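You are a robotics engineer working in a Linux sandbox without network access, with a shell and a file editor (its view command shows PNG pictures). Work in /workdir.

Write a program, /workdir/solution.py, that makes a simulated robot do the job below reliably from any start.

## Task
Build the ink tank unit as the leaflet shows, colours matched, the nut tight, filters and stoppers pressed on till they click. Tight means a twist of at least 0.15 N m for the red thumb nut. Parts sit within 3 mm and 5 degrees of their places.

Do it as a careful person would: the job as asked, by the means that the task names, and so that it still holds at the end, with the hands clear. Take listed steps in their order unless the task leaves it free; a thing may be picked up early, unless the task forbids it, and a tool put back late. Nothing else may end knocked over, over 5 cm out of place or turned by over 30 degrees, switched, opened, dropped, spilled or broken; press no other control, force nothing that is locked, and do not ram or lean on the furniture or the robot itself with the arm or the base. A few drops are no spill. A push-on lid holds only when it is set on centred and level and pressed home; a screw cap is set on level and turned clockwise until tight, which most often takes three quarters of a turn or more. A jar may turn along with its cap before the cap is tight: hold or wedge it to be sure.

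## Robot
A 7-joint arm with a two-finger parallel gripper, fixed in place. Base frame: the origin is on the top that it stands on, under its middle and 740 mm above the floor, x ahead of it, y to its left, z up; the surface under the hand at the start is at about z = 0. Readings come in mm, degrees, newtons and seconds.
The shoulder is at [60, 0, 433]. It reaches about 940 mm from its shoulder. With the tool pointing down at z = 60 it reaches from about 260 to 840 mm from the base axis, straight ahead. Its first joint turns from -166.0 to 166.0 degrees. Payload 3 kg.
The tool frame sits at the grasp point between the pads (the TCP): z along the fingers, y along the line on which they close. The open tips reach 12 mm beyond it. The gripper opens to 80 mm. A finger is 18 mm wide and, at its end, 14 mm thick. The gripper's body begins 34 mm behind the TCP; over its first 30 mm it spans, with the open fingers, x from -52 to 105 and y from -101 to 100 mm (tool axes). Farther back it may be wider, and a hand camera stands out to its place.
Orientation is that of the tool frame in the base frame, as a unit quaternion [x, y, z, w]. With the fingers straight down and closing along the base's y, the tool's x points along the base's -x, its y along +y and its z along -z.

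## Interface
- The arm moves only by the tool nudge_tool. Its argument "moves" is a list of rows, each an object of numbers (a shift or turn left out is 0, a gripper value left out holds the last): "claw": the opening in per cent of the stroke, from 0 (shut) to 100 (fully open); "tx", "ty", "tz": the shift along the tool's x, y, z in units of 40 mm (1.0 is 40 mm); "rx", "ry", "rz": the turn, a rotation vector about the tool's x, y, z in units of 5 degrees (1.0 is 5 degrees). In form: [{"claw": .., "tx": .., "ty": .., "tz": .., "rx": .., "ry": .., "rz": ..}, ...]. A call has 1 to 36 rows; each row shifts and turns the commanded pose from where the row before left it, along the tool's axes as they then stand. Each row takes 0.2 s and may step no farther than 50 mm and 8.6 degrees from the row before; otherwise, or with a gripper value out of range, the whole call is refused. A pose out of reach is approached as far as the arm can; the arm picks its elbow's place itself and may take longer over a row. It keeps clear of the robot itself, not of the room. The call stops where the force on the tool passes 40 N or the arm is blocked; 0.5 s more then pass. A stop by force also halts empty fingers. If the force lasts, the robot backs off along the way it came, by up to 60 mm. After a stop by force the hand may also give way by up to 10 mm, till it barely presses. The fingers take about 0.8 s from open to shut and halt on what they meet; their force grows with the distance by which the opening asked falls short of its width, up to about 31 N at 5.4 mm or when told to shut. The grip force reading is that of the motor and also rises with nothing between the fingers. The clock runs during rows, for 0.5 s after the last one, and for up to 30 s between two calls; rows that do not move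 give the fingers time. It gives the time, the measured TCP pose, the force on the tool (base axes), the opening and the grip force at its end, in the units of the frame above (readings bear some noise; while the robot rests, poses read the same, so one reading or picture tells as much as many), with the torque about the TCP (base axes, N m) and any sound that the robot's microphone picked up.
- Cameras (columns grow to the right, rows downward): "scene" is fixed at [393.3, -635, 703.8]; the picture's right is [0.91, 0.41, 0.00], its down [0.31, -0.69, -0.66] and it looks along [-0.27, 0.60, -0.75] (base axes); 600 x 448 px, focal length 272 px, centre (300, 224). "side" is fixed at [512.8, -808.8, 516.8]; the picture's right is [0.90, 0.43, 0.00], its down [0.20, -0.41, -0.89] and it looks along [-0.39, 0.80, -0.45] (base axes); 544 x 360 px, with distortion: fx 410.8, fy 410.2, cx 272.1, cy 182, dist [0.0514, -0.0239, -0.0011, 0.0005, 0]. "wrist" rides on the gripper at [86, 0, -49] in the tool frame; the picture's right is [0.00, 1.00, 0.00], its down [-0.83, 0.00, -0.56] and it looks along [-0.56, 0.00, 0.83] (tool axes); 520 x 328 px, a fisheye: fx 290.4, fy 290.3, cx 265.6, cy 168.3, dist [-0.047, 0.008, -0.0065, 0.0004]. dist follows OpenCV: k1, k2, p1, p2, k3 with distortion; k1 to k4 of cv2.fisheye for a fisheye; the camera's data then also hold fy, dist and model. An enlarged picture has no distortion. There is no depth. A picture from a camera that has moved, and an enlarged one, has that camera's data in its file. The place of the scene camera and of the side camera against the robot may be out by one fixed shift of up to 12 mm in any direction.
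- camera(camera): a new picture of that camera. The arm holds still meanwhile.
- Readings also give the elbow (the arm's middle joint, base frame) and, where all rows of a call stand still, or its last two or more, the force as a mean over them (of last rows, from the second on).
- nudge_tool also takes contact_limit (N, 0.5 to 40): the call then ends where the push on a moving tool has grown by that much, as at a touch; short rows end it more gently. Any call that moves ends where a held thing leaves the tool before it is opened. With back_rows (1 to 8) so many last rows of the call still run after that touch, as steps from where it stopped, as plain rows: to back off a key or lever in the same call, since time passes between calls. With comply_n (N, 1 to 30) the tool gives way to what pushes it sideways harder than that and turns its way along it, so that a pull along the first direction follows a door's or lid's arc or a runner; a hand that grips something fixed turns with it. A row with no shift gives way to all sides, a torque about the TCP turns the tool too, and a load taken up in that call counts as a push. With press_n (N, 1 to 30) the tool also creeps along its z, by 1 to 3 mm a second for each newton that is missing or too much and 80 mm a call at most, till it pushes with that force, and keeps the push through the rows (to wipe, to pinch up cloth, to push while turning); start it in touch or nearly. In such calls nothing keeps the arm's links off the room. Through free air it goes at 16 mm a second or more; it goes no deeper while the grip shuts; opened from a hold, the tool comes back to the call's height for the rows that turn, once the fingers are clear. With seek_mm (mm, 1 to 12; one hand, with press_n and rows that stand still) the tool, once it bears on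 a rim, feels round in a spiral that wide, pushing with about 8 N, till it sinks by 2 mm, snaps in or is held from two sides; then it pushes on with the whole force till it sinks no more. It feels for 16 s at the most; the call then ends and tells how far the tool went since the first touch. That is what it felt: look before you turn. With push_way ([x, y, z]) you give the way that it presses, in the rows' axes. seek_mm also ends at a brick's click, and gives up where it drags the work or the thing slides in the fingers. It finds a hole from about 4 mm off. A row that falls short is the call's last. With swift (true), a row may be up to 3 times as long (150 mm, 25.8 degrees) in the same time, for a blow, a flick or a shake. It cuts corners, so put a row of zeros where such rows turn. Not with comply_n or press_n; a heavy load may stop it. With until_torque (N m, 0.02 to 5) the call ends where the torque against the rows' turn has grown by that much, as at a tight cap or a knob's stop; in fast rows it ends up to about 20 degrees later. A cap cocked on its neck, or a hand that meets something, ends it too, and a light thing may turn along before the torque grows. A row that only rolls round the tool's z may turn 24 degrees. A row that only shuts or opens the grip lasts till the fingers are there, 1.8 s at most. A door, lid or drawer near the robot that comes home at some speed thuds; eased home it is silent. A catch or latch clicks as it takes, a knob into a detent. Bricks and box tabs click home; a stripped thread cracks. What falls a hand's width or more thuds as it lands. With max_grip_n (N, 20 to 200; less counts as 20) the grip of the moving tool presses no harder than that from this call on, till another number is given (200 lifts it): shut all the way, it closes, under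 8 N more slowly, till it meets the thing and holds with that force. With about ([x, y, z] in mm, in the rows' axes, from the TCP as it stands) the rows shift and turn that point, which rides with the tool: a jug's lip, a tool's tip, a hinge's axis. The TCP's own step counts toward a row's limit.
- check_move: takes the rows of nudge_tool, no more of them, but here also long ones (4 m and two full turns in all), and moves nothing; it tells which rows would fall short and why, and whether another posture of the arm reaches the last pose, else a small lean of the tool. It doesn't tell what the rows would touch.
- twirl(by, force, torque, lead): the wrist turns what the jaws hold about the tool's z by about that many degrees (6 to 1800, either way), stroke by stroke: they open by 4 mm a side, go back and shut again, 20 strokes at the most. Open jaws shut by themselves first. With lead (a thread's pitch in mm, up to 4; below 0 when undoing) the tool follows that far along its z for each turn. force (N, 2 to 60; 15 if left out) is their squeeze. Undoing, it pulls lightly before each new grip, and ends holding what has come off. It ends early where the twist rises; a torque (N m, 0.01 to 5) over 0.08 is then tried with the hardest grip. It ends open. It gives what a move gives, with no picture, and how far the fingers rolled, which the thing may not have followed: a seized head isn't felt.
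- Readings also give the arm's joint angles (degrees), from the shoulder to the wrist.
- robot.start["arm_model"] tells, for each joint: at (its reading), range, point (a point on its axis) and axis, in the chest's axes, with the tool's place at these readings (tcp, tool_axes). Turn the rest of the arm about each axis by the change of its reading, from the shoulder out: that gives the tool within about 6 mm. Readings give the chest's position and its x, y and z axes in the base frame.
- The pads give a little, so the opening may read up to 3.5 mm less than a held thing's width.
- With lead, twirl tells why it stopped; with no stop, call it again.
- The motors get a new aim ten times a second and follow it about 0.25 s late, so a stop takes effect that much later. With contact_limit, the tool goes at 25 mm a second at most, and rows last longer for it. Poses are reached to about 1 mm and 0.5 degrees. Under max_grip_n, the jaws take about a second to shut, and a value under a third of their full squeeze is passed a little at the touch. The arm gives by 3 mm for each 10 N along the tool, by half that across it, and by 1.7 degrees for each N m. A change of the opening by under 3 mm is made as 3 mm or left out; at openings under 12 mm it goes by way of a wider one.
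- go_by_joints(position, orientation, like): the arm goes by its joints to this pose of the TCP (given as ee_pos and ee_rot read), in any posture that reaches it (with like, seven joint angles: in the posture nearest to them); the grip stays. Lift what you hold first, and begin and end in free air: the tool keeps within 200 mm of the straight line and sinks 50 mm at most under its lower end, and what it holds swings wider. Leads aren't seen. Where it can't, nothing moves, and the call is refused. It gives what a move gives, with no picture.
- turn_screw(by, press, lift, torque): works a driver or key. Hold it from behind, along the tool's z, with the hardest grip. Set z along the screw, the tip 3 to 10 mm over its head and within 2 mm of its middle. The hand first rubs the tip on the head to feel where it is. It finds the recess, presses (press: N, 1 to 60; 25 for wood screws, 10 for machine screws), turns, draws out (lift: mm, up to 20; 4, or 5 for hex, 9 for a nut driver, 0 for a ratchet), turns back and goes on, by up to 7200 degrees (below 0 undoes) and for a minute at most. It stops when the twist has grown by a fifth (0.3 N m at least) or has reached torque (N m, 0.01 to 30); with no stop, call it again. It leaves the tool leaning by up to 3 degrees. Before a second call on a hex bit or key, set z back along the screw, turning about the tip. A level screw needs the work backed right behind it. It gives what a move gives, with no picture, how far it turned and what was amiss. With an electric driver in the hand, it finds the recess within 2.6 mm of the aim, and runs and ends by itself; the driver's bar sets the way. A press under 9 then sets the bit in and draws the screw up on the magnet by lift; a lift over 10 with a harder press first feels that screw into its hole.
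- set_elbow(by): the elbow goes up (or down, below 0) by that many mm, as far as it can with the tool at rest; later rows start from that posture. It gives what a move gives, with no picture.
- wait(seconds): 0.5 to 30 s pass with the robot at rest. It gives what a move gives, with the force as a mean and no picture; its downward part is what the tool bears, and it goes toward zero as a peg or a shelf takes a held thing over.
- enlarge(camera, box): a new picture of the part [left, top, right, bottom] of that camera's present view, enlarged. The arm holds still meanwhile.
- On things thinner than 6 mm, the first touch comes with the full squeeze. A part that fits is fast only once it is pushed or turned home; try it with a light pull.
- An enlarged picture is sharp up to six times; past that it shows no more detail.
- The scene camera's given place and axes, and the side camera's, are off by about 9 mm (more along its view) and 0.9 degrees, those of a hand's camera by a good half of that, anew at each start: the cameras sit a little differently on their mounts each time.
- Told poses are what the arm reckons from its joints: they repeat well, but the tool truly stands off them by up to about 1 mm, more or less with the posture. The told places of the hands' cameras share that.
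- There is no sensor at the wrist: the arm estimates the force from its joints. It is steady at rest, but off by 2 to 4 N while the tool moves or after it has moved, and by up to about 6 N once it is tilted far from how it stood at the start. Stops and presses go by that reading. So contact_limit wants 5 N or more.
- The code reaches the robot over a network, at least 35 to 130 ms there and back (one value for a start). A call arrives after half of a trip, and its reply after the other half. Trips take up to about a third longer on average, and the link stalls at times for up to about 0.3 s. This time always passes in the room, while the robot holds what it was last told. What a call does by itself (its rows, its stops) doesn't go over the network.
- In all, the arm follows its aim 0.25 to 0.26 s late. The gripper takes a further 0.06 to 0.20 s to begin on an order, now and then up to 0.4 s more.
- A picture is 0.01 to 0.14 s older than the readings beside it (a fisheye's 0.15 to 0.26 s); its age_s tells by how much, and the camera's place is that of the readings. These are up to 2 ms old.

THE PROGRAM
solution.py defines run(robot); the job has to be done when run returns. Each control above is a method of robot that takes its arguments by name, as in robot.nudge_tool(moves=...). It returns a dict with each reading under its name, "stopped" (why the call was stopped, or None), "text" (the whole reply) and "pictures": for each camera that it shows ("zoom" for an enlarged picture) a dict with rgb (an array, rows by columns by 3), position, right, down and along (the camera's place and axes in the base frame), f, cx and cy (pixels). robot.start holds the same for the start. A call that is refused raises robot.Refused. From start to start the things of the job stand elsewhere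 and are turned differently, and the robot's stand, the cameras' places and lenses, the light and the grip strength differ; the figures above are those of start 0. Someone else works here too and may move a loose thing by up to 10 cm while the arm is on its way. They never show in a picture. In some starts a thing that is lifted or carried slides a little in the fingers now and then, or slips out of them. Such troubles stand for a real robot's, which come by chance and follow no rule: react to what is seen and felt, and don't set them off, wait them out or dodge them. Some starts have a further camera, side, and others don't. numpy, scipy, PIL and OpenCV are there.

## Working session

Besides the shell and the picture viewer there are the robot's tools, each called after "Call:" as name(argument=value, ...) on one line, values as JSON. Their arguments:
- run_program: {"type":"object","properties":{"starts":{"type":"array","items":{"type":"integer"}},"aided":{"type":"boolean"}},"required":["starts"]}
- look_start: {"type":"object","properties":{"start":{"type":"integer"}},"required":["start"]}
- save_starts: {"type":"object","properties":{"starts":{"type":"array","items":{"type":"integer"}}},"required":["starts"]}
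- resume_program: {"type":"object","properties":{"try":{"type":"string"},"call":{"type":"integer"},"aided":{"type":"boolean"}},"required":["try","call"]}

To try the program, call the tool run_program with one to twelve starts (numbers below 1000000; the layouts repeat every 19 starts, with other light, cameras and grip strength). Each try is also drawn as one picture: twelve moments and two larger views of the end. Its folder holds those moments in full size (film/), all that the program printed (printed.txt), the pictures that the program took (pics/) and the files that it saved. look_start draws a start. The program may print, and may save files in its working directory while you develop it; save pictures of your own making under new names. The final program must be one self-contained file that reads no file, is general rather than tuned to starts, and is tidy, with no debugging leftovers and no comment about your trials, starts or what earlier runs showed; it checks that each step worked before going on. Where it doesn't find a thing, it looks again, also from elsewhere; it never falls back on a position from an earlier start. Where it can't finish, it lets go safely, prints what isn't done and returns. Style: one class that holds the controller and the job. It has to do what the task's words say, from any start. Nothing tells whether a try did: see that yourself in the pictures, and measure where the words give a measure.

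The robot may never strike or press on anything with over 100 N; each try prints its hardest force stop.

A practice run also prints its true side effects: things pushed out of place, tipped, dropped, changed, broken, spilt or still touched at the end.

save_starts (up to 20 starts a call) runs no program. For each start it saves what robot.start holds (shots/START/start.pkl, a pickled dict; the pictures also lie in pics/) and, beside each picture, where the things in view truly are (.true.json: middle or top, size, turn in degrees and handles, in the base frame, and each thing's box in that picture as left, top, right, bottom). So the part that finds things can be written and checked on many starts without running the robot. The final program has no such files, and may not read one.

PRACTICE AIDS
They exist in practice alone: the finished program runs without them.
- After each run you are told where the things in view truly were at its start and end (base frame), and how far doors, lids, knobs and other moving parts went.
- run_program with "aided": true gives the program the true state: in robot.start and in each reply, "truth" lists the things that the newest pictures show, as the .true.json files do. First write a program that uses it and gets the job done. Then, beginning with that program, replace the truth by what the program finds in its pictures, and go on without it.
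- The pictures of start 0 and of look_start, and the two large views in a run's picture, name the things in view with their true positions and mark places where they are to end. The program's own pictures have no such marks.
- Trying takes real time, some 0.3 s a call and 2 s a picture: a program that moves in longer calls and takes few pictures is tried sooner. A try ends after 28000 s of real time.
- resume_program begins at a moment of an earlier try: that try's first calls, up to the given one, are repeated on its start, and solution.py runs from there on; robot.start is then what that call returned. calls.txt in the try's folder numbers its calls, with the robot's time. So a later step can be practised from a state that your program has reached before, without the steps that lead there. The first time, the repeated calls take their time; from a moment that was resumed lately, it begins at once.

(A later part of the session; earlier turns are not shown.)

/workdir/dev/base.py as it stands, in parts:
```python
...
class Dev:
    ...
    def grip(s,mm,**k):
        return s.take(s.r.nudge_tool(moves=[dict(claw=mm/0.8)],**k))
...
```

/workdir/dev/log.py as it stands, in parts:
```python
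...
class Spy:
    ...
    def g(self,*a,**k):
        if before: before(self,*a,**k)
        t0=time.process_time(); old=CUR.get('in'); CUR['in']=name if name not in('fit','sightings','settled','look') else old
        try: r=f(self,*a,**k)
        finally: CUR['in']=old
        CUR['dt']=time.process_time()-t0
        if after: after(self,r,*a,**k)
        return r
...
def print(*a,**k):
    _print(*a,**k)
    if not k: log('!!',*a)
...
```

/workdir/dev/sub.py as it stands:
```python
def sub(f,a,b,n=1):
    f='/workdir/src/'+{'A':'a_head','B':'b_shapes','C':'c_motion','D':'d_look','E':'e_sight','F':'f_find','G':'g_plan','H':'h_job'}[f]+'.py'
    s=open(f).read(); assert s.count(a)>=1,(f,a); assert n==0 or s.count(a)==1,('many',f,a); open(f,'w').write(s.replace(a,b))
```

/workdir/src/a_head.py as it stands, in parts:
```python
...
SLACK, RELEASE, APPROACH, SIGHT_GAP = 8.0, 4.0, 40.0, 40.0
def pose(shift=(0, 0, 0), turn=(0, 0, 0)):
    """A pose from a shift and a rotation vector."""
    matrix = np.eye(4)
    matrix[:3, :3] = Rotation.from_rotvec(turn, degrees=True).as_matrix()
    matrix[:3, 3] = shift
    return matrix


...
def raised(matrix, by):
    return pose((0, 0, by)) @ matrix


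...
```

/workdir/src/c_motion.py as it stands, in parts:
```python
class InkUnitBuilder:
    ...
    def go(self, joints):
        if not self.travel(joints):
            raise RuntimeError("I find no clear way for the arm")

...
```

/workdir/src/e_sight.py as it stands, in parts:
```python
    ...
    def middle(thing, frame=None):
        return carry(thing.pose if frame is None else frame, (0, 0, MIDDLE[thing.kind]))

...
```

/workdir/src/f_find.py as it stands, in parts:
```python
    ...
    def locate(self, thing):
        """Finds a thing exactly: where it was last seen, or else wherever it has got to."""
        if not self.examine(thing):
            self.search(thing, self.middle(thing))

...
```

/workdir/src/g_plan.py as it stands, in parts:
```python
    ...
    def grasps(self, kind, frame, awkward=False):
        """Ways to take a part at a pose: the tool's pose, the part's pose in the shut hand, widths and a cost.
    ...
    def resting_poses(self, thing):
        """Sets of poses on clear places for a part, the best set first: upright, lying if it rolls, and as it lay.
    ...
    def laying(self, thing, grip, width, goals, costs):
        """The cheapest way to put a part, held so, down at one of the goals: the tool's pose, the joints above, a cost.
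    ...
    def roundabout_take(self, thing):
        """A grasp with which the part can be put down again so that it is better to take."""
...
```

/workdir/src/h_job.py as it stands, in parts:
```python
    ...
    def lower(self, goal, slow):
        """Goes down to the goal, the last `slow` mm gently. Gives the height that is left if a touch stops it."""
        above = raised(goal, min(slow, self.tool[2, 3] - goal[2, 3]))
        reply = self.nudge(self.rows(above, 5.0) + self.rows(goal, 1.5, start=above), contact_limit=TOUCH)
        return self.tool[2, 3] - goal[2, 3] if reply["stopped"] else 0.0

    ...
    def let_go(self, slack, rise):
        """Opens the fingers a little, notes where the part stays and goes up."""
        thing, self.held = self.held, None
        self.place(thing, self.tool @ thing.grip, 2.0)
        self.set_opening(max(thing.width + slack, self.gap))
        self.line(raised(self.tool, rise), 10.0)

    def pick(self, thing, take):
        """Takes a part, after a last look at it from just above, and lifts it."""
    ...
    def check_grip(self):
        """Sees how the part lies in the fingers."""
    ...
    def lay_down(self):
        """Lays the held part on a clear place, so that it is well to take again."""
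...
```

```bash
cd /workdir && cat > /tmp/ed.py <<'E'
import sys,re; sys.path.insert(0,'/workdir/dev')
from sub import sub
sub('G','''        for limit, tilt in product((25, np.inf), (0, 6, -6, 9, -9, 12, -12, 15, -15)):
''','''        tilts = (6, 9, 12, 15) + (() if abs(goals[0][2, 2]) > 0.9 else (22, 30))
        for limit, tilt in product((25, np.inf), [0] + [way * tilt for tilt in tilts for way in (1, -1)]):
''')
E
python3 /tmp/ed.py; cat > /tmp/x2.py <<'E'
def experiment(b):
    t=b.things['yellow stopper']
    for n in range(26):
        b.locate(t); up=abs(t.pose[2,2])>0.9
        print('now','%.1f'%t.pose[2,2],b.middle(t))
        goals,costs=list(b.resting_poses(t))[int(up)]
        takes={}
        for k in b.takes(t,b.grasps(t.kind,t.pose)): takes.setdefault(tuple(np.round(20*k.grip[:3,2]).astype(int)),k)
        opts=[(k,b.laying(t,k.grip,k.width,goals,costs)) for k in takes.values()]; opts=[o for o in opts if o[1]]
        if not opts:
            b.pick(t,b.roundabout_take(t)); b.lay_down(); print('  roundabout'); continue
        opts.sort(key=lambda o:o[0].cost+o[1].cost); k,L=opts[n//2%min(3,len(opts))]
        b.pick(t,k); b.check_grip(); L=b.laying(t,t.grip,t.width,goals,costs) or L
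        b.go(L.joints); left=b.lower(raised(L.tool,-4),14); g=b.tool@t.grip
        print('  put: tilt %.0f tool %.0f left %.1f'%(np.degrees(np.arccos(g[2,2])),np.degrees(np.arccos(-b.tool[2,2])),left))
        b.let_go(SLACK,APPROACH)
E
python3 dev/mkx.py 024_start2 239 /tmp/x2.py
```

```text
(no output)
```

Call:
resume_program(try="024_start2", call=591, aided=true)

```text
start 2: the program ran to its end; ended at 1958 s after 505 calls; force stops 0; side effects: none; picture: runs/027_start2/film.png
truly, at the start (base frame, mm): ink tank holder middle [266.0, 50.0, 53.0], turned -90.0 degrees; cyan ink tank middle [269.0, 240.0, 48.0], turned -90.0 degrees; magenta ink tank middle [405.0, 140.0, 42.0], turned 98.0 degrees; yellow ink tank middle [195.0, 240.0, 48.0], turned -90.0 degrees; black ink tank middle [416.0, 239.0, 48.0], turned -43.0 degrees; clamp bar middle [286.0, 360.0, 19.0], turned 0.0 degrees; cyan stopper middle [214.0, -397.0, 8.0], turned -165.0 degrees; cyan air filter middle [364.0, -244.0, 15.0], turned -136.0 degrees; magenta stopper middle [21.0, -161.0, 8.0], turned 16.0 degrees; magenta air filter middle [285.0, -231.0, 15.0], turned 62.0 degrees; yellow stopper middle [229.0, -326.0, 14.0], turned -11.0 degrees; yellow air filter middle [361.0, 17.0, 9.0], turned 10.0 degrees; black stopper middle [174.0, -173.0, 14.0], turned -16.0 degrees; black air filter middle [419.0, -232.0, 15.0], turned 64.0 degrees; red thumb nut middle [363.0, -299.0, 14.0], turned 19.0 degrees; ink fittings tray middle [303.0, -235.0, 8.0], turned -89.0 degrees
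truly, at the end (base frame, mm): ink tank holder middle [266.0, 50.0, 53.0], turned -90.0 degrees; cyan ink tank middle [267.0, 128.0, 51.0], turned -90.0 degrees; magenta ink tank middle [267.0, 82.0, 51.0], turned -90.0 degrees; yellow ink tank middle [267.0, 18.0, 51.0], turned -90.0 degrees; black ink tank middle [266.0, -28.0, 51.0], turned -90.0 degrees; clamp bar middle [267.0, 50.0, 90.0], turned -91.0 degrees; cyan stopper middle [251.0, 128.0, 96.0], turned 12.0 degrees; cyan air filter middle [283.0, 128.0, 97.0], turned -11.0 degrees; magenta stopper middle [269.0, -230.0, 14.0], turned -120.0 degrees; magenta air filter middle [283.0, 82.0, 97.0], turned 21.0 degrees; yellow stopper middle [385.0, 252.0, 16.0], turned 166.0 degrees; yellow air filter middle [283.0, 18.0, 97.0], turned -4.0 degrees; black stopper middle [174.0, -172.0, 14.0], turned 61.0 degrees; black air filter middle [282.0, -27.0, 97.0], turned 11.0 degrees; red thumb nut middle [266.0, 50.0, 102.0], turned -82.0 degrees; ink tank tray middle [306.0, 340.0, 7.0], turned -90.0 degrees
now 0.0 [ 349.3 -270.1   14.3]
  put: tilt 12 tool 30 left 2.7
now 1.0 [385.5 246.5  17.3]
  roundabout
now 1.0 [384.7 250.8  17.3]
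  roundabout
now 1.0 [383.7 250.4  17.3]
  roundabout
now 1.0 [383.7 250.7  17.3]
  roundabout
now 1.0 [382.6 250.3  17.3]
  roundabout
now 1.0 [383.4 250.9  17.3]
  roundabout
now 1.0 [384.9 251.2  17.3]
  roundabout
now 1.0 [383.4 250.9  17.3]
  roundabout
now 1.0 [383.4 250.6  17.3]
  roundabout
now 1.0 [384.3 251.   17.3]
  roundabout
now 1.0 [384.1 250.3  17.3]
  roundabout
now 1.0 [384.3 250.1  17.3]
  roundabout
now 1.0 [383.3 251.2  17.3]
  roundabout
now 1.0 [383.7 250.6  17.3]
  roundabout
now 1.0 [383.9 250.5  17.3]
  roundabout
now 1.0 [384.1 250.6  17.3]
  roundabout
now 1.0 [383.7 250.7  17.3]
  roundabout
now 1.0 [383.6 250.7  17.3]
  roundabout
now 1.0 [384.  250.7  17.3]
  roundabout
now 1.0 [383.2 250.4  17.3]
  roundabout
now 1.0 [384.4 251.2  17.3]
  roundabout
now 1.0 [383.3 251.   17.3]
  roundabout
now 1.0 [383.5 250.7  17.3]
  roundabout
now 1.0 [384.1 250.6  17.3]
  roundabout
now 1.0 [384.3 251.5  17.3]
  roundabout
```

```bash
cd /workdir && ls -la src dev && wc -l src/*.py && cat mk.sh && cat src/a_head.py
```

```text
dev:
total 968
drwxr-xr-x 3 agent agent  4096 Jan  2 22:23 .
drwxr-xr-x 9 agent agent  4096 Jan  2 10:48 ..
-rw-r--r-- 1 agent agent  3256 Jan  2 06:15 base.py
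-rw-r--r-- 1 agent agent  1857 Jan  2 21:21 c1.py
-rw-r--r-- 1 agent agent  1169 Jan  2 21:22 c2.py
-rw-r--r-- 1 agent agent  3068 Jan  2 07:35 cal.pkl
-rw-r--r-- 1 agent agent  3068 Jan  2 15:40 cal2.pkl
-rw-r--r-- 1 agent agent   888 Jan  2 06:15 e1.py
-rw-r--r-- 1 agent agent  1361 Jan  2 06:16 e2.py
-rw-r--r-- 1 agent agent  1433 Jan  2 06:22 e3.py
-rw-r--r-- 1 agent agent  1811 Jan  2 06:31 e4.py
-rw-r--r-- 1 agent agent  2789 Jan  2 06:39 e5.py
-rw-r--r-- 1 agent agent   853 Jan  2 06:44 e6.py
-rw-r--r-- 1 agent agent  2797 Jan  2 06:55 e7.py
-rw-r--r-- 1 agent agent  2089 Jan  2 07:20 e8.py
-rw-r--r-- 1 agent agent   668 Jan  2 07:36 e9.py
-rw-r--r-- 1 agent agent  4553 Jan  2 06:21 fit0.py
-rwxr-xr-x 1 agent agent   241 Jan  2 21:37 g.sh
-rw-r--r-- 1 agent agent   600 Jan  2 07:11 l1.py
-rw-r--r-- 1 agent agent  5059 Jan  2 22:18 log.py
-rw-r--r-- 1 agent agent  1406 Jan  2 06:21 m1.py
-rw-r--r-- 1 agent agent   947 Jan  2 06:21 m2.py
-rw-r--r-- 1 agent agent   610 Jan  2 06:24 m3.py
-rw-r--r-- 1 agent agent  1947 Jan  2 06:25 m4.py
-rw-r--r-- 1 agent agent  2050 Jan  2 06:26 m5.py
-rw-r--r-- 1 agent agent  1767 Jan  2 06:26 m6.py
-rw-r--r-- 1 agent agent   786 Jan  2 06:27 m7.py
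-rw-r--r-- 1 agent agent  1360 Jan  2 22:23 mkx.py
-rw-r--r-- 1 agent agent  1053 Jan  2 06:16 mont.py
-rw-r--r-- 1 agent agent   459 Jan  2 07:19 mv.py
-rw-r--r-- 1 agent agent   361 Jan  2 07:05 off.py
-rw-r--r-- 1 agent agent  1918 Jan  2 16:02 p1.py
-rw-r--r-- 1 agent agent   708 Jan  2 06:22 par.pkl
-rw-r--r-- 1 agent agent   708 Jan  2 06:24 par2.pkl
-rw-r--r-- 1 agent agent  2263 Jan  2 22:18 rp.py
-rw-r--r-- 1 agent agent  1428 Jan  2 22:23 s10.py
drwxr-xr-x 2 agent agent  4096 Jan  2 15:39 src_old
-rw-r--r-- 1 agent agent   288 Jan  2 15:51 sub.py
-rw-r--r-- 1 agent agent 57306 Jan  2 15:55 things20.pkl
-rw-r--r-- 1 agent agent 72155 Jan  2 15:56 things21.pkl
-rw-r--r-- 1 agent agent 63074 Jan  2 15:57 things22.pkl
-rw-r--r-- 1 agent agent 88787 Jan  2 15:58 things23.pkl
-rw-r--r-- 1 agent agent 54002 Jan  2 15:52 things25.pkl
-rw-r--r-- 1 agent agent 67619 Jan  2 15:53 things26.pkl
-rw-r--r-- 1 agent agent 52922 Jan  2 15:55 things27.pkl
-rw-r--r-- 1 agent agent 91811 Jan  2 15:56 things28.pkl
-rw-r--r-- 1 agent agent 49530 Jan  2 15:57 things29.pkl
-rw-r--r-- 1 agent agent 68483 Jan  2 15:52 thingst0.pkl
-rw-r--r-- 1 agent agent 96995 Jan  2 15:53 thingst5.pkl
-rw-r--r-- 1 agent agent  1261 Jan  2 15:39 v0.py
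-rw-r--r-- 1 agent agent  1028 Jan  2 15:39 v1.py
-rw-r--r-- 1 agent agent  1300 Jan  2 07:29 v2.py
-rw-r--r-- 1 agent agent   724 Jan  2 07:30 v3.py
-rw-r--r-- 1 agent agent  2018 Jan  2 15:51 v4.py
-rw-r--r-- 1 agent agent   709 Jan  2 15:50 v5.py
-rw-r--r-- 1 agent agent  1270 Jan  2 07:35 v6.py
-rw-r--r-- 1 agent agent  2256 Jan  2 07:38 v7.py
-rw-r--r-- 1 agent agent  2538 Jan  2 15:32 v8.py
-rw-r--r-- 1 agent agent  1474 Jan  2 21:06 x0.py
-rw-r--r-- 1 agent agent  1189 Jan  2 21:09 x1.py

src:
total 112
drwxr-xr-x 2 agent agent  4096 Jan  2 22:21 .
drwxr-xr-x 9 agent agent  4096 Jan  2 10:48 ..
-rw-r--r-- 1 agent agent  8847 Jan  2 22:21 a_head.py
-rw-r--r-- 1 agent agent 11869 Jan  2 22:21 b_shapes.py
-rw-r--r-- 1 agent agent 17199 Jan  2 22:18 c_motion.py
-rw-r--r-- 1 agent agent  3253 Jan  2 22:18 d_look.py
-rw-r--r-- 1 agent agent 14479 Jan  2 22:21 e_sight.py
-rw-r--r-- 1 agent agent  9657 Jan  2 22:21 f_find.py
-rw-r--r-- 1 agent agent 12214 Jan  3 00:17 g_plan.py
-rw-r--r-- 1 agent agent 15192 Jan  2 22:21 h_job.py
  190 src/a_head.py
  215 src/b_shapes.py
  291 src/c_motion.py
   50 src/d_look.py
  211 src/e_sight.py
  168 src/f_find.py
  192 src/g_plan.py
  298 src/h_job.py
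 1615 total
#!/bin/bash
cd /workdir; cat src/[a-y]_*.py "$@" > solution.py; python3 -m py_compile solution.py
"""Builds the ink tank unit: tanks, clamp bar, thumb nut, air filters, stoppers.

Lengths are in mm, angles in degrees, poses are 4 x 4 matrices in the base frame.
"""
from contextlib import suppress
from functools import lru_cache
from itertools import compress, product
from types import SimpleNamespace

import cv2
import numpy as np
from scipy.spatial import ConvexHull
from scipy.spatial.transform import Rotation

COLOURS = ("cyan", "magenta", "yellow", "black")
HUES = {"magenta": -4.0, "red": 38.0, "wood": 66.0, "yellow": 85.0, "cyan": 217.0}

# The unit, in the holder's frame: x along the row of bays, y to the back, z up from the table.
BAY_X = dict(zip(COLOURS, (-77.8, -32.0, 32.0, 77.8)))
BAY_HALF, BAY_WALL, BAY_FLOOR, BAY_RIM = (20.5, 25.6), (2.5, 2.9), 10.0, 33.5
POST_TOP, STUD_TOP, THREAD_PITCH = 80.5, 105.0, 1.0
TANK_HALF, TANK_HEIGHT, TANK_ROUND, PORT_HEIGHT = (20.0, 25.0), 75.0, 2.0, 8.0
PORT_Y = {"stopper": -16.0, "filter": 16.0}
BAR_HALF, BAR_HOLE = (100.0, 6.5, 5.0), 3.7
LEAFLET_WIDTH, LEAFLET_RUN, LEAFLET_TOP, LEAFLET_DEPTH = 420.0, 135.0, 265.0, 193.0
TABLE, CUPBOARD = 0.3, 760.0

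# The trays: the tanks' tray has two rests for the bar, the fittings' rack has rings and pegs (radius, top, y).
TRAY_HALF, TRAY_RIM, TRAY_FLOOR, WOOD_TOP = (144.0, 153.5), 4.0, 6.3, 14.3
BAR_RESTS, REST_HALF = ((-20.0, 40.0), (-20.0, -80.0)), (18.0, 5.0)
RACK_ROWS, RACK_X = ((10.0, WOOD_TOP, -100.0), (2.8, 15.3, -35.0)), (-90.0, -30.0, 30.0, 90.0)

# Turned parts, from their lower end up: radius, foot, top, chamfer at the foot and at the top.
TURNED = {
    "stopper": ((4.7, 0.0, 6.5, 1.2, 0.0), (8.0, 6.5, 19.5, 0.3, 1.5)),
    "filter": ((6.2, 0.0, 9.0, 0.5, 0.0), (8.5, 9.0, 19.0, 1.0, 1.0), (2.8, 19.0, 25.0, 0.0, 0.3)),
    "nut": ((12.3, 0.0, 15.0, 0.6, 0.6),),
}
MIDDLE = {"stopper": 11.0, "filter": 13.0, "nut": 7.5, "tank": 37.5, "holder": 15.0,
          "bar": 0.0, "leaflet": 0.0, "fingers": 0.0, "tray": 10.0, "rack": 10.0}

# For the search in pictures: its steps for each kind of thing, and the points that it goes by if not the middle.
GRAIN = {"stopper": 2.0, "filter": 2.0, "nut": 2.5, "bar": 3.0, "holder": 3.0, "tank": 4.0,
         "leaflet": 10.0, "fingers": 1.5, "tray": 3.0, "rack": 3.0}
YAW_STEP = {"bar": 3, "leaflet": 3, "holder": 4, "tank": 15}
ANCHOR = {"holder": (BAY_X["magenta"], -36.0, 9.8), "leaflet": (0.0, 0.0, 0.0)}

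# For a close look at each kind of thing: the camera's distance and the picture's span.
CLOSE_UP = {"stopper": (210, 90), "filter": (210, 90), "nut": (210, 90), "tank": (250, 170), "bar": (270, 270),
            "holder": (300, 290)}
# The share of an outline that must show for a thing to count as seen.
SEEN = 0.5

# For each kind of part: the heights along it at which the pads may take it, how far above its seat
# it first meets the unit, and the height above its seat from which it is sighted in.
GRIP_AT = {"stopper": (13, 15, 17, 19), "filter": (14, 16, 18, 20), "nut": (11.3,), "tank": (66, 71), "bar": (1,)}
ENTRY = {"stopper": 6.5, "filter": 8.0, "nut": 10.0, "tank": 23.5, "bar": 20.0}
HOVER = {"stopper": 35.0, "filter": 35.0, "nut": 40.0, "tank": 100.0, "bar": 55.0}

# Pushes in newtons, and the nut's twist in newton metres.
TOUCH, TIGHT = 7.0, 0.25
PRESS = {"stopper": 28.0, "filter": 28.0, "nut": 6.0, "tank": 12.0, "bar": 10.0}

# How many goes a part gets (one that ends in a slip counts a fifth), and how many may fail in a row.
MOST_TRIES, MOST_TROUBLES = 8, 25

# The hand, in the tool's frame.
PAD_Z, FINGER_TIP, CAMERA_SLANT = 3.3, 11.8, 34.0
PITCHES = (-26, -14, 0, 14, 28, 38, 44, 48, 52)
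SLACK, RELEASE, APPROACH, SIGHT_GAP = 8.0, 4.0, 40.0, 40.0


def pose(shift=(0, 0, 0), turn=(0, 0, 0)):
    """A pose from a shift and a rotation vector."""
    matrix = np.eye(4)
    matrix[:3, :3] = Rotation.from_rotvec(turn, degrees=True).as_matrix()
    matrix[:3, 3] = shift
    return matrix


def turn_of(matrix):
    """The rotation vector of a pose or of a stack of poses."""
    return Rotation.from_matrix(matrix[..., :3, :3]).as_rotvec(degrees=True)


def carry(matrix, points):
    """Points given in a pose's frame, in the frame that the pose is given in."""
    return np.asarray(points, float) @ matrix[:3, :3].T + matrix[:3, 3]


def unit(vector):
    vector = np.asarray(vector, float)
    return vector / (np.linalg.norm(vector, axis=-1, keepdims=True) + 1e-12)


def heading(vector):
    return np.degrees(np.arctan2(vector[1], vector[0]))


def raised(matrix, by):
    return pose((0, 0, by)) @ matrix


def swung(matrix, start, end, about):
    """The pose turned about a point by the least turn that takes one direction to another."""
    axis = np.cross(start, end)
    angle = np.degrees(np.arctan2(np.linalg.norm(axis), np.dot(start, end)))
    return pose(about, angle * unit(axis)) @ pose(-np.asarray(about)) @ matrix


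def spun(matrix, step):
    """The pose turned about its own z by all multiples of the step."""
    return np.array([matrix @ pose(turn=(0, 0, angle)) for angle in range(0, 360, step)])


def hand_pose(place, yaw, pitch=0.0, roll=0.0):
    """The tool pointing down with its camera trailing the heading yaw; pitch raises the camera."""
    return (pose(place, (0, 0, yaw)) @ pose(turn=(0, 180 + pitch, 0)) @ pose(turn=(roll, 0, 0)))


def turns(axis, angles):
    """Rotation matrices about one axis, for an array of angles."""
    skew, angles = np.cross(np.eye(3), axis), np.radians(angles)[..., None, None]
    return np.eye(3) + np.sin(angles) * skew + (1 - np.cos(angles)) * (skew @ skew)


def turned(matrices, vectors):
    return (matrices @ np.asarray(vectors)[..., None])[..., 0]


def angle_about(axis, start, end):
    """The turn about the axis that takes start towards end."""
    return np.degrees(np.arctan2(np.cross(start, end) @ axis, np.sum(start * end, -1) - (start @ axis) * (end @ axis)))


def two_angles(outer, inner, start, end, branch):
    """The turns about two square axes that take start to end (nan: none); branch is 1 or -1."""
    a, b = (end @ outer)[..., None], (start @ inner)[..., None]
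    left = np.sum(start * start, -1, keepdims=True) - a * a - b * b
    between = a * outer + b * inner + branch * np.sqrt(np.where(left < -0.01, np.nan, np.abs(left))) * np.cross(outer, inner)
    return angle_about(outer, between, end), angle_about(inner, start, between)


def box(low, high, frame=None, pad=0.0):
    """A box as its middle's pose and its half sizes."""
    low, high = np.array(low, float), np.array(high, float)
    middle = pose((low + high) / 2)
    return (middle if frame is None else frame @ middle), np.abs(high - low) / 2 + pad


def drum(radius, foot, top, frame=None, pad=0.0):
    """Four boxes that together make an eight-sided prism round a cylinder."""
    frame = np.eye(4) if frame is None else frame
    radius += pad
    return [box((-radius, -0.414 * radius, foot - pad), (radius, 0.414 * radius, top + pad),
                frame @ pose(turn=(0, 0, angle))) for angle in (0, 45, 90, 135)]


def corners(boxes):
    signs = np.array([(x, y, z) for x in (-1, 1) for y in (-1, 1) for z in (-1, 1)])
    return np.vstack([carry(frame, signs * half) for frame, half in boxes])


def box_gaps(frames, halves, others, most=40.0):
    """Least gap, up to `most`, between each of N sets of moving boxes and the other boxes."""
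    gaps = np.full(len(frames), most)
    if not others or not len(frames):
        return gaps
    if len(frames) > 32:
        return np.concatenate([box_gaps(part, halves, others, most) for part in np.array_split(frames, 2)])
    fixed, sizes = np.array([b[0] for b in others]), np.array([b[1] for b in others])
    spans = np.einsum("naij,aj->nai", np.abs(frames[..., :3, :3]), halves) + most
    extents = np.einsum("bij,bj->bi", np.abs(fixed[:, :3, :3]), sizes)
    middles = frames[..., :3, 3]
    near = np.all((fixed[:, :3, 3] - extents < (middles + spans).max(axis=(0, 1)))
                  & (fixed[:, :3, 3] + extents > (middles - spans).min(axis=(0, 1))), axis=1)
    fixed, sizes, extents = fixed[near], sizes[near], extents[near]
    offset = middles[:, :, None] - fixed[:, :3, 3]
    n, a, b = np.nonzero(np.all(np.abs(offset) < spans[:, :, None] + extents, axis=3))
    offset = np.einsum("pji,pj->pi", fixed[b, :3, :3], offset[n, a, b])
    own = np.einsum("pji,pjk->pki", fixed[b, :3, :3], frames[n, a, :3, :3])
    square = np.broadcast_to(np.eye(3), own.shape)
    crossed = np.cross(square[:, :, None], own[:, None]).reshape(-1, 9, 3)
    axes = unit(np.concatenate([square, own, crossed], axis=1))
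    apart = (np.abs(axes @ offset[..., None]) - np.abs(axes) @ sizes[b][..., None]
             - np.abs(axes @ own.transpose(0, 2, 1)) @ halves[a][..., None])[..., 0]
    apart[np.linalg.norm(axes, axis=2) < 0.5] = -np.inf
    np.minimum.at(gaps, n, apart.max(axis=1, initial=-np.inf))
    return gaps
```

```bash
cd /workdir && cat src/g_plan.py
```

```text
    # ------------------------------------------------------------------ planning

    def ways_down(self, tools, boxes, opening, rise, closed=None, load=()):
        """For tool poses that are come at from `rise` above: the joints up there, and a cost (inf: barred)."""
        joints, costs = np.zeros((len(tools), 7)), np.full(len(tools), np.inf)
        gaps = np.where(self.clearance(tools, self.floors(), opening, closed, most=1.0) > 0, 8.0, 0.0)
        for lift in [height for height in (0, 4, 10, 20, 40, 70) if height < rise] + [rise]:
            free = gaps > 0
            gaps[free] = np.minimum(gaps[free], self.clearance(
                raised(tools[free], lift), boxes, opening, None if lift else closed, load, most=8.0))
        free = np.flatnonzero(gaps > 0)
        if len(free):
            joints[free], costs[free] = self.postures(tools[free], boxes, rise)
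            costs[free] += 6 / (gaps[free] + 1)
        return joints, costs

    @staticmethod
    def holds(kind, frame):
        """How the pads may close on a part: the direction, its width that way, the places between them, a cost."""
        along = [(0, 0, height) for height in GRIP_AT[kind]]
        if kind == "tank":
            return [(frame[:3, 1], 2 * TANK_HALF[1], along, 0), (frame[:3, 0], 2 * TANK_HALF[0], along, 0)]
        if kind == "bar":
            return [(frame[:3, 1], 2 * BAR_HALF[1], along, 0), (frame[:3, 2], 2 * BAR_HALF[2], along, 0)]
        width, length = 2 * max(part[0] for part in TURNED[kind]), TURNED[kind][-1][2]
        if abs(frame[2, 2]) > 0.8:
            return [(turn[:3, 1], width, along, 0) for turn in spun(frame, 15)[:12]]
        return [(frame[:3, 1], width, along, 0), (frame[:3, 2], length, [(0, y, length / 2) for y in (0, -4, 4)], 3)]

    def grasps(self, kind, frame, awkward=False):
        """Ways to take a part at a pose: the tool's pose, the part's pose in the shut hand, widths and a cost.

        The pads may meet it askew or rolled and square it up as they shut; awkward grasps go farther in that.
        """
        floor, rolls = self.floor_at(frame[:3, 3]), (0, -10, 10, -20, 20)
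        lying = bool(kind in TURNED and abs(frame[2, 2]) <= 0.8)
        if awkward:
            skews = list(product(range(-44, 45, 11) if lying else (0, -10, 10), rolls))
        else:
            skews = [(0, roll) for roll in rolls[:5 if kind == "bar" else 3 if lying else 1]] + [(-18, 0), (18, 0)] * lying
        found = []
        for normal, width, places, penalty in self.holds(kind, frame):
            if abs(normal[2]) > 0.4:
                continue
            for (rank, place), side, pitch, (skew, roll) in product(enumerate(places), (90, -90), PITCHES, skews):
                place = carry(frame, place)
                tool = hand_pose((0, 0, 0), heading(normal) + side + skew, pitch, roll)
                tool[:3, 3] = place - PAD_Z * tool[:3, 2]
                opening = width + SLACK + 0.2 * abs(skew)
                lowest = carry(tool, corners(self.hand_boxes(opening)[-6:]))[:, 2].min()
                rise = max(0.0, floor + 1.0 - lowest)
                tool = raised(tool, rise)
                squared = swung(frame, normal, tool[:3, 1] * np.sign(tool[:3, 1] @ normal), place)
                cost = penalty + 0.3 * rank + abs(pitch) / 25 + abs(skew) / 5 + abs(roll) / 3 + rise / 4
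                found.append(SimpleNamespace(tool=tool, grip=np.linalg.inv(tool) @ squared, width=width, opening=opening, cost=cost))
        return found

    def takes(self, thing, grasps):
        """Those of the grasps that the arm can make, cheapest first."""
        boxes, own = self.obstacles(thing), self.solids(thing.kind, thing.pose)
        for opening, width in {(grasp.opening, grasp.width) for grasp in grasps}:
            alike = [grasp for grasp in grasps if (grasp.opening, grasp.width) == (opening, width)]
            tools = np.array([grasp.tool for grasp in alike])
            joints, costs = self.ways_down(tools, boxes, opening, APPROACH, closed=width)
            costs[self.clearance(tools, own, opening, most=2.0) < 1] = np.inf
            for grasp, above, cost in zip(alike, joints, costs):
                grasp.joints, grasp.cost = above, grasp.cost + cost
        return sorted((grasp for grasp in grasps if grasp.cost < np.inf), key=lambda grasp: grasp.cost)

    def seat(self, thing):
        """The pose that a part has in the finished unit."""
        top = BAY_FLOOR + TANK_HEIGHT
        if thing.kind in PORT_Y:
            sunk = TANK_HEIGHT + PORT_HEIGHT - ENTRY[thing.kind]
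            return self.things[f"{thing.colour} tank"].pose @ pose((0, PORT_Y[thing.kind], sunk))
        return self.holder.pose @ pose({"tank": (BAY_X.get(thing.colour, 0), 0, BAY_FLOOR),
                                        "bar": (0, 0, top + BAR_HALF[2]),
                                        "nut": (0, 0, top + 2 * BAR_HALF[2])}[thing.kind])

    @staticmethod
    def fit_grip(kind, grip):
        """Whether a part that lies so in the hand can be set into the unit."""
        lean = np.degrees(np.arccos(np.clip(-grip[2, 2], -1, 1)))
        if kind in ("tank", "bar"):
            return abs(grip[1, 1]) > 0.99 and lean < (48 if kind == "tank" else 25)
        return abs(grip[1, 2]) < 0.1 and lean < (3 if kind == "nut" else 54)

    def twirl_costs(self, joints):
        """Costs of postures for turning the nut, which rolls the fifth and the last joint forward."""
        return np.abs(joints[:, 6] - self.limits[6].mean() + 70) / 20 + np.maximum(joints[:, 4] - 60, 0) / 5

    def setting(self, thing, grip, width):
        """The cheapest way to set a part, held so, into the unit: its turn on its seat, the joints above and a cost."""
        spins = spun(np.eye(4), {"tank": 360, "bar": 180, "nut": 20}.get(thing.kind, 10))
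        joints, costs = self.ways_down(self.seat(thing) @ spins @ np.linalg.inv(grip), self.obstacles(thing),
                                       width + RELEASE, HOVER[thing.kind], closed=width - 2)
        if thing.kind == "nut":
            costs += self.twirl_costs(joints)
        return SimpleNamespace(spin=spins[costs.argmin()], joints=joints[costs.argmin()], cost=costs.min())

    def direct_take(self, thing):
        """The best grasp with which the part can go straight into the unit, or None."""
        best, least, floor = None, np.inf, np.inf
        grasps = [grasp for grasp in self.grasps(thing.kind, thing.pose) if self.fit_grip(thing.kind, grasp.grip)]
        for take in self.takes(thing, grasps)[:40]:
            if take.cost + min(floor, 8) - 2 < least:
                cost = self.setting(thing, take.grip, take.width).cost
                floor = min(floor, cost)
                if take.cost + cost < least:
                    best, least = take, take.cost + cost
        return best

    def free_spots(self, thing):
        """Clear places on the table or in a tray, between the things that were found there."""
        radius = {"bar": 105, "tank": 50}.get(thing.kind, 32)
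        spots = np.array([spot for spot in carry(self.holder.pose, list(product(range(-520, 521, 40), range(-280, 281, 40), [0])))
                          if cv2.pointPolygonTest(self.known_ground, (spot[0], spot[1]), True) > 25])
        frames = np.array([[pose(spot + (0, 0, 61))] for spot in spots])
        gaps = box_gaps(frames, np.array([(radius, radius, 60.0)]), self.obstacles(thing), most=50.0)
        chosen = []
        for index in np.argsort(np.linalg.norm(spots - self.middle(thing), axis=1) / 20 - gaps):
            if gaps[index] > -70 * (thing.kind == "bar") and all(np.linalg.norm(spots[index] - spot) > 70 for spot in chosen):
                chosen.append(spots[index])
        return chosen[:12]

    def resting_poses(self, thing):
        """Sets of poses on clear places for a part, the best set first: upright, lying if it rolls, and as it lay.

        Each pose has a cost, which is low where the part can be taken with a grip that is fit to set it in.
        """
        spots, boxes = self.free_spots(thing), self.obstacles(thing)
        for attitude in [np.eye(4)] + [pose(turn=(0, 90, 0))] * (thing.kind in PORT_Y) + [thing.pose]:
            frame = pose(-self.middle(thing, attitude)) @ attitude
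            frame = raised(frame, -corners(self.solids(thing.kind, frame))[:, 2].min())
            goals = np.array([turn @ frame for spot in spots for turn in spun(pose((*spot[:2], self.floor_at(spot))), 20)])
            costs = np.full(len(goals), 30.0)
            grasps = [grasp for grasp in self.grasps(thing.kind, goals[0]) if self.fit_grip(thing.kind, grasp.grip)]
            grasps.sort(key=lambda grasp: grasp.cost)
            fit = (grasp for grasp in grasps[:20] if self.setting(thing, grasp.grip, grasp.width).cost < np.inf)
            if grasps:
                grasp = next(fit, grasps[0])
                tools = goals @ np.linalg.inv(goals[0]) @ grasp.tool
                costs = np.minimum(costs, self.ways_down(tools, boxes, grasp.opening, APPROACH)[1])
            yield goals, costs + np.linalg.norm(goals[:, :2, 3] - self.middle(thing)[:2], axis=1) / 150

    def laying(self, thing, grip, width, goals, costs):
        """The cheapest way to put a part, held so, down at one of the goals: the tool's pose, the joints above, a cost.

        Where the hand needs the room, the part is let go a little tilted.
        """
        load, boxes = self.solids(thing.kind, grip, 3.0), self.obstacles(thing)
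        outermost = corners(self.solids(thing.kind, grip)).T
        floors = (goals[:, 2] @ np.vstack([corners(self.solids(thing.kind, np.eye(4))).T, np.ones(outermost.shape[1])])).min(axis=1)
        tilts = (6, 9, 12, 15) + (() if abs(goals[0][2, 2]) > 0.9 else (22, 30))
        for limit, tilt in product((25, np.inf), [0] + [way * tilt for tilt in tilts for way in (1, -1)]):
            tools = goals @ np.linalg.inv(grip) @ pose(turn=(0, tilt, 0))
            tools[:, 2, 3] = floors - (tools[:, 2, :3] @ outermost).min(axis=1)
            some = np.flatnonzero((tools[:, 2, 2] < -0.6) & (costs < limit))
            joints, extra = self.ways_down(tools[some], boxes, width + SLACK, APPROACH, load=load)
            extra += costs[some] + abs(tilt) / 2
            if extra.min(initial=np.inf) < np.inf:
                return SimpleNamespace(tool=tools[some[extra.argmin()]], joints=joints[extra.argmin()], cost=extra.min())
        return None

    def roundabout_take(self, thing):
        """A grasp with which the part can be put down again so that it is better to take."""
        takes = {}
        for awkward in (False, True):
            for take in [] if takes else self.takes(thing, self.grasps(thing.kind, thing.pose, awkward)):
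                takes.setdefault(tuple(np.round(20 * take.grip[:3, 2]).astype(int)), take)
        for goals, costs in self.resting_poses(thing):
            best, least = None, np.inf
            for take in takes.values():
                laying = take.cost + 6 < least and self.laying(thing, take.grip, take.width, goals, costs)
                if laying and take.cost + laying.cost < least:
                    best, least = take, take.cost + laying.cost
            if best:
                return best
        raise RuntimeError(f"I find no way to take the {thing.name}")

    def way_up(self):
        """Shifts that take the held part up from where it lay, round anything that overhangs it."""
        boxes, load = self.screens(self.held), self.load()
        least = min(self.clearance(self.tool, boxes, self.gap, load=load)[0] - 0.5, 2.0)
        for far, angle in [(0, 0)] + list(product((25, 50, 75, 110), range(0, 360, 30))):
            aside = pose(turn=(0, 0, angle))[:3, 0] * far + (0, 0, 16)
            shifts = np.vstack([np.linspace((0, 0, 16), aside, 8), np.linspace(aside, aside + (0, 0, 110), 12)])
            tools = np.array([pose(shift) for shift in shifts]) @ self.tool
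            if self.clearance(tools, boxes, self.gap, load=load).min() > least and self.follow(tools[[7, 10]], self.joints)[1].all():
                return [(0, 0, 16), aside, aside + (0, 0, APPROACH - 16)] if far else [(0, 0, APPROACH)]
        return [(0, 0, 16)]
```

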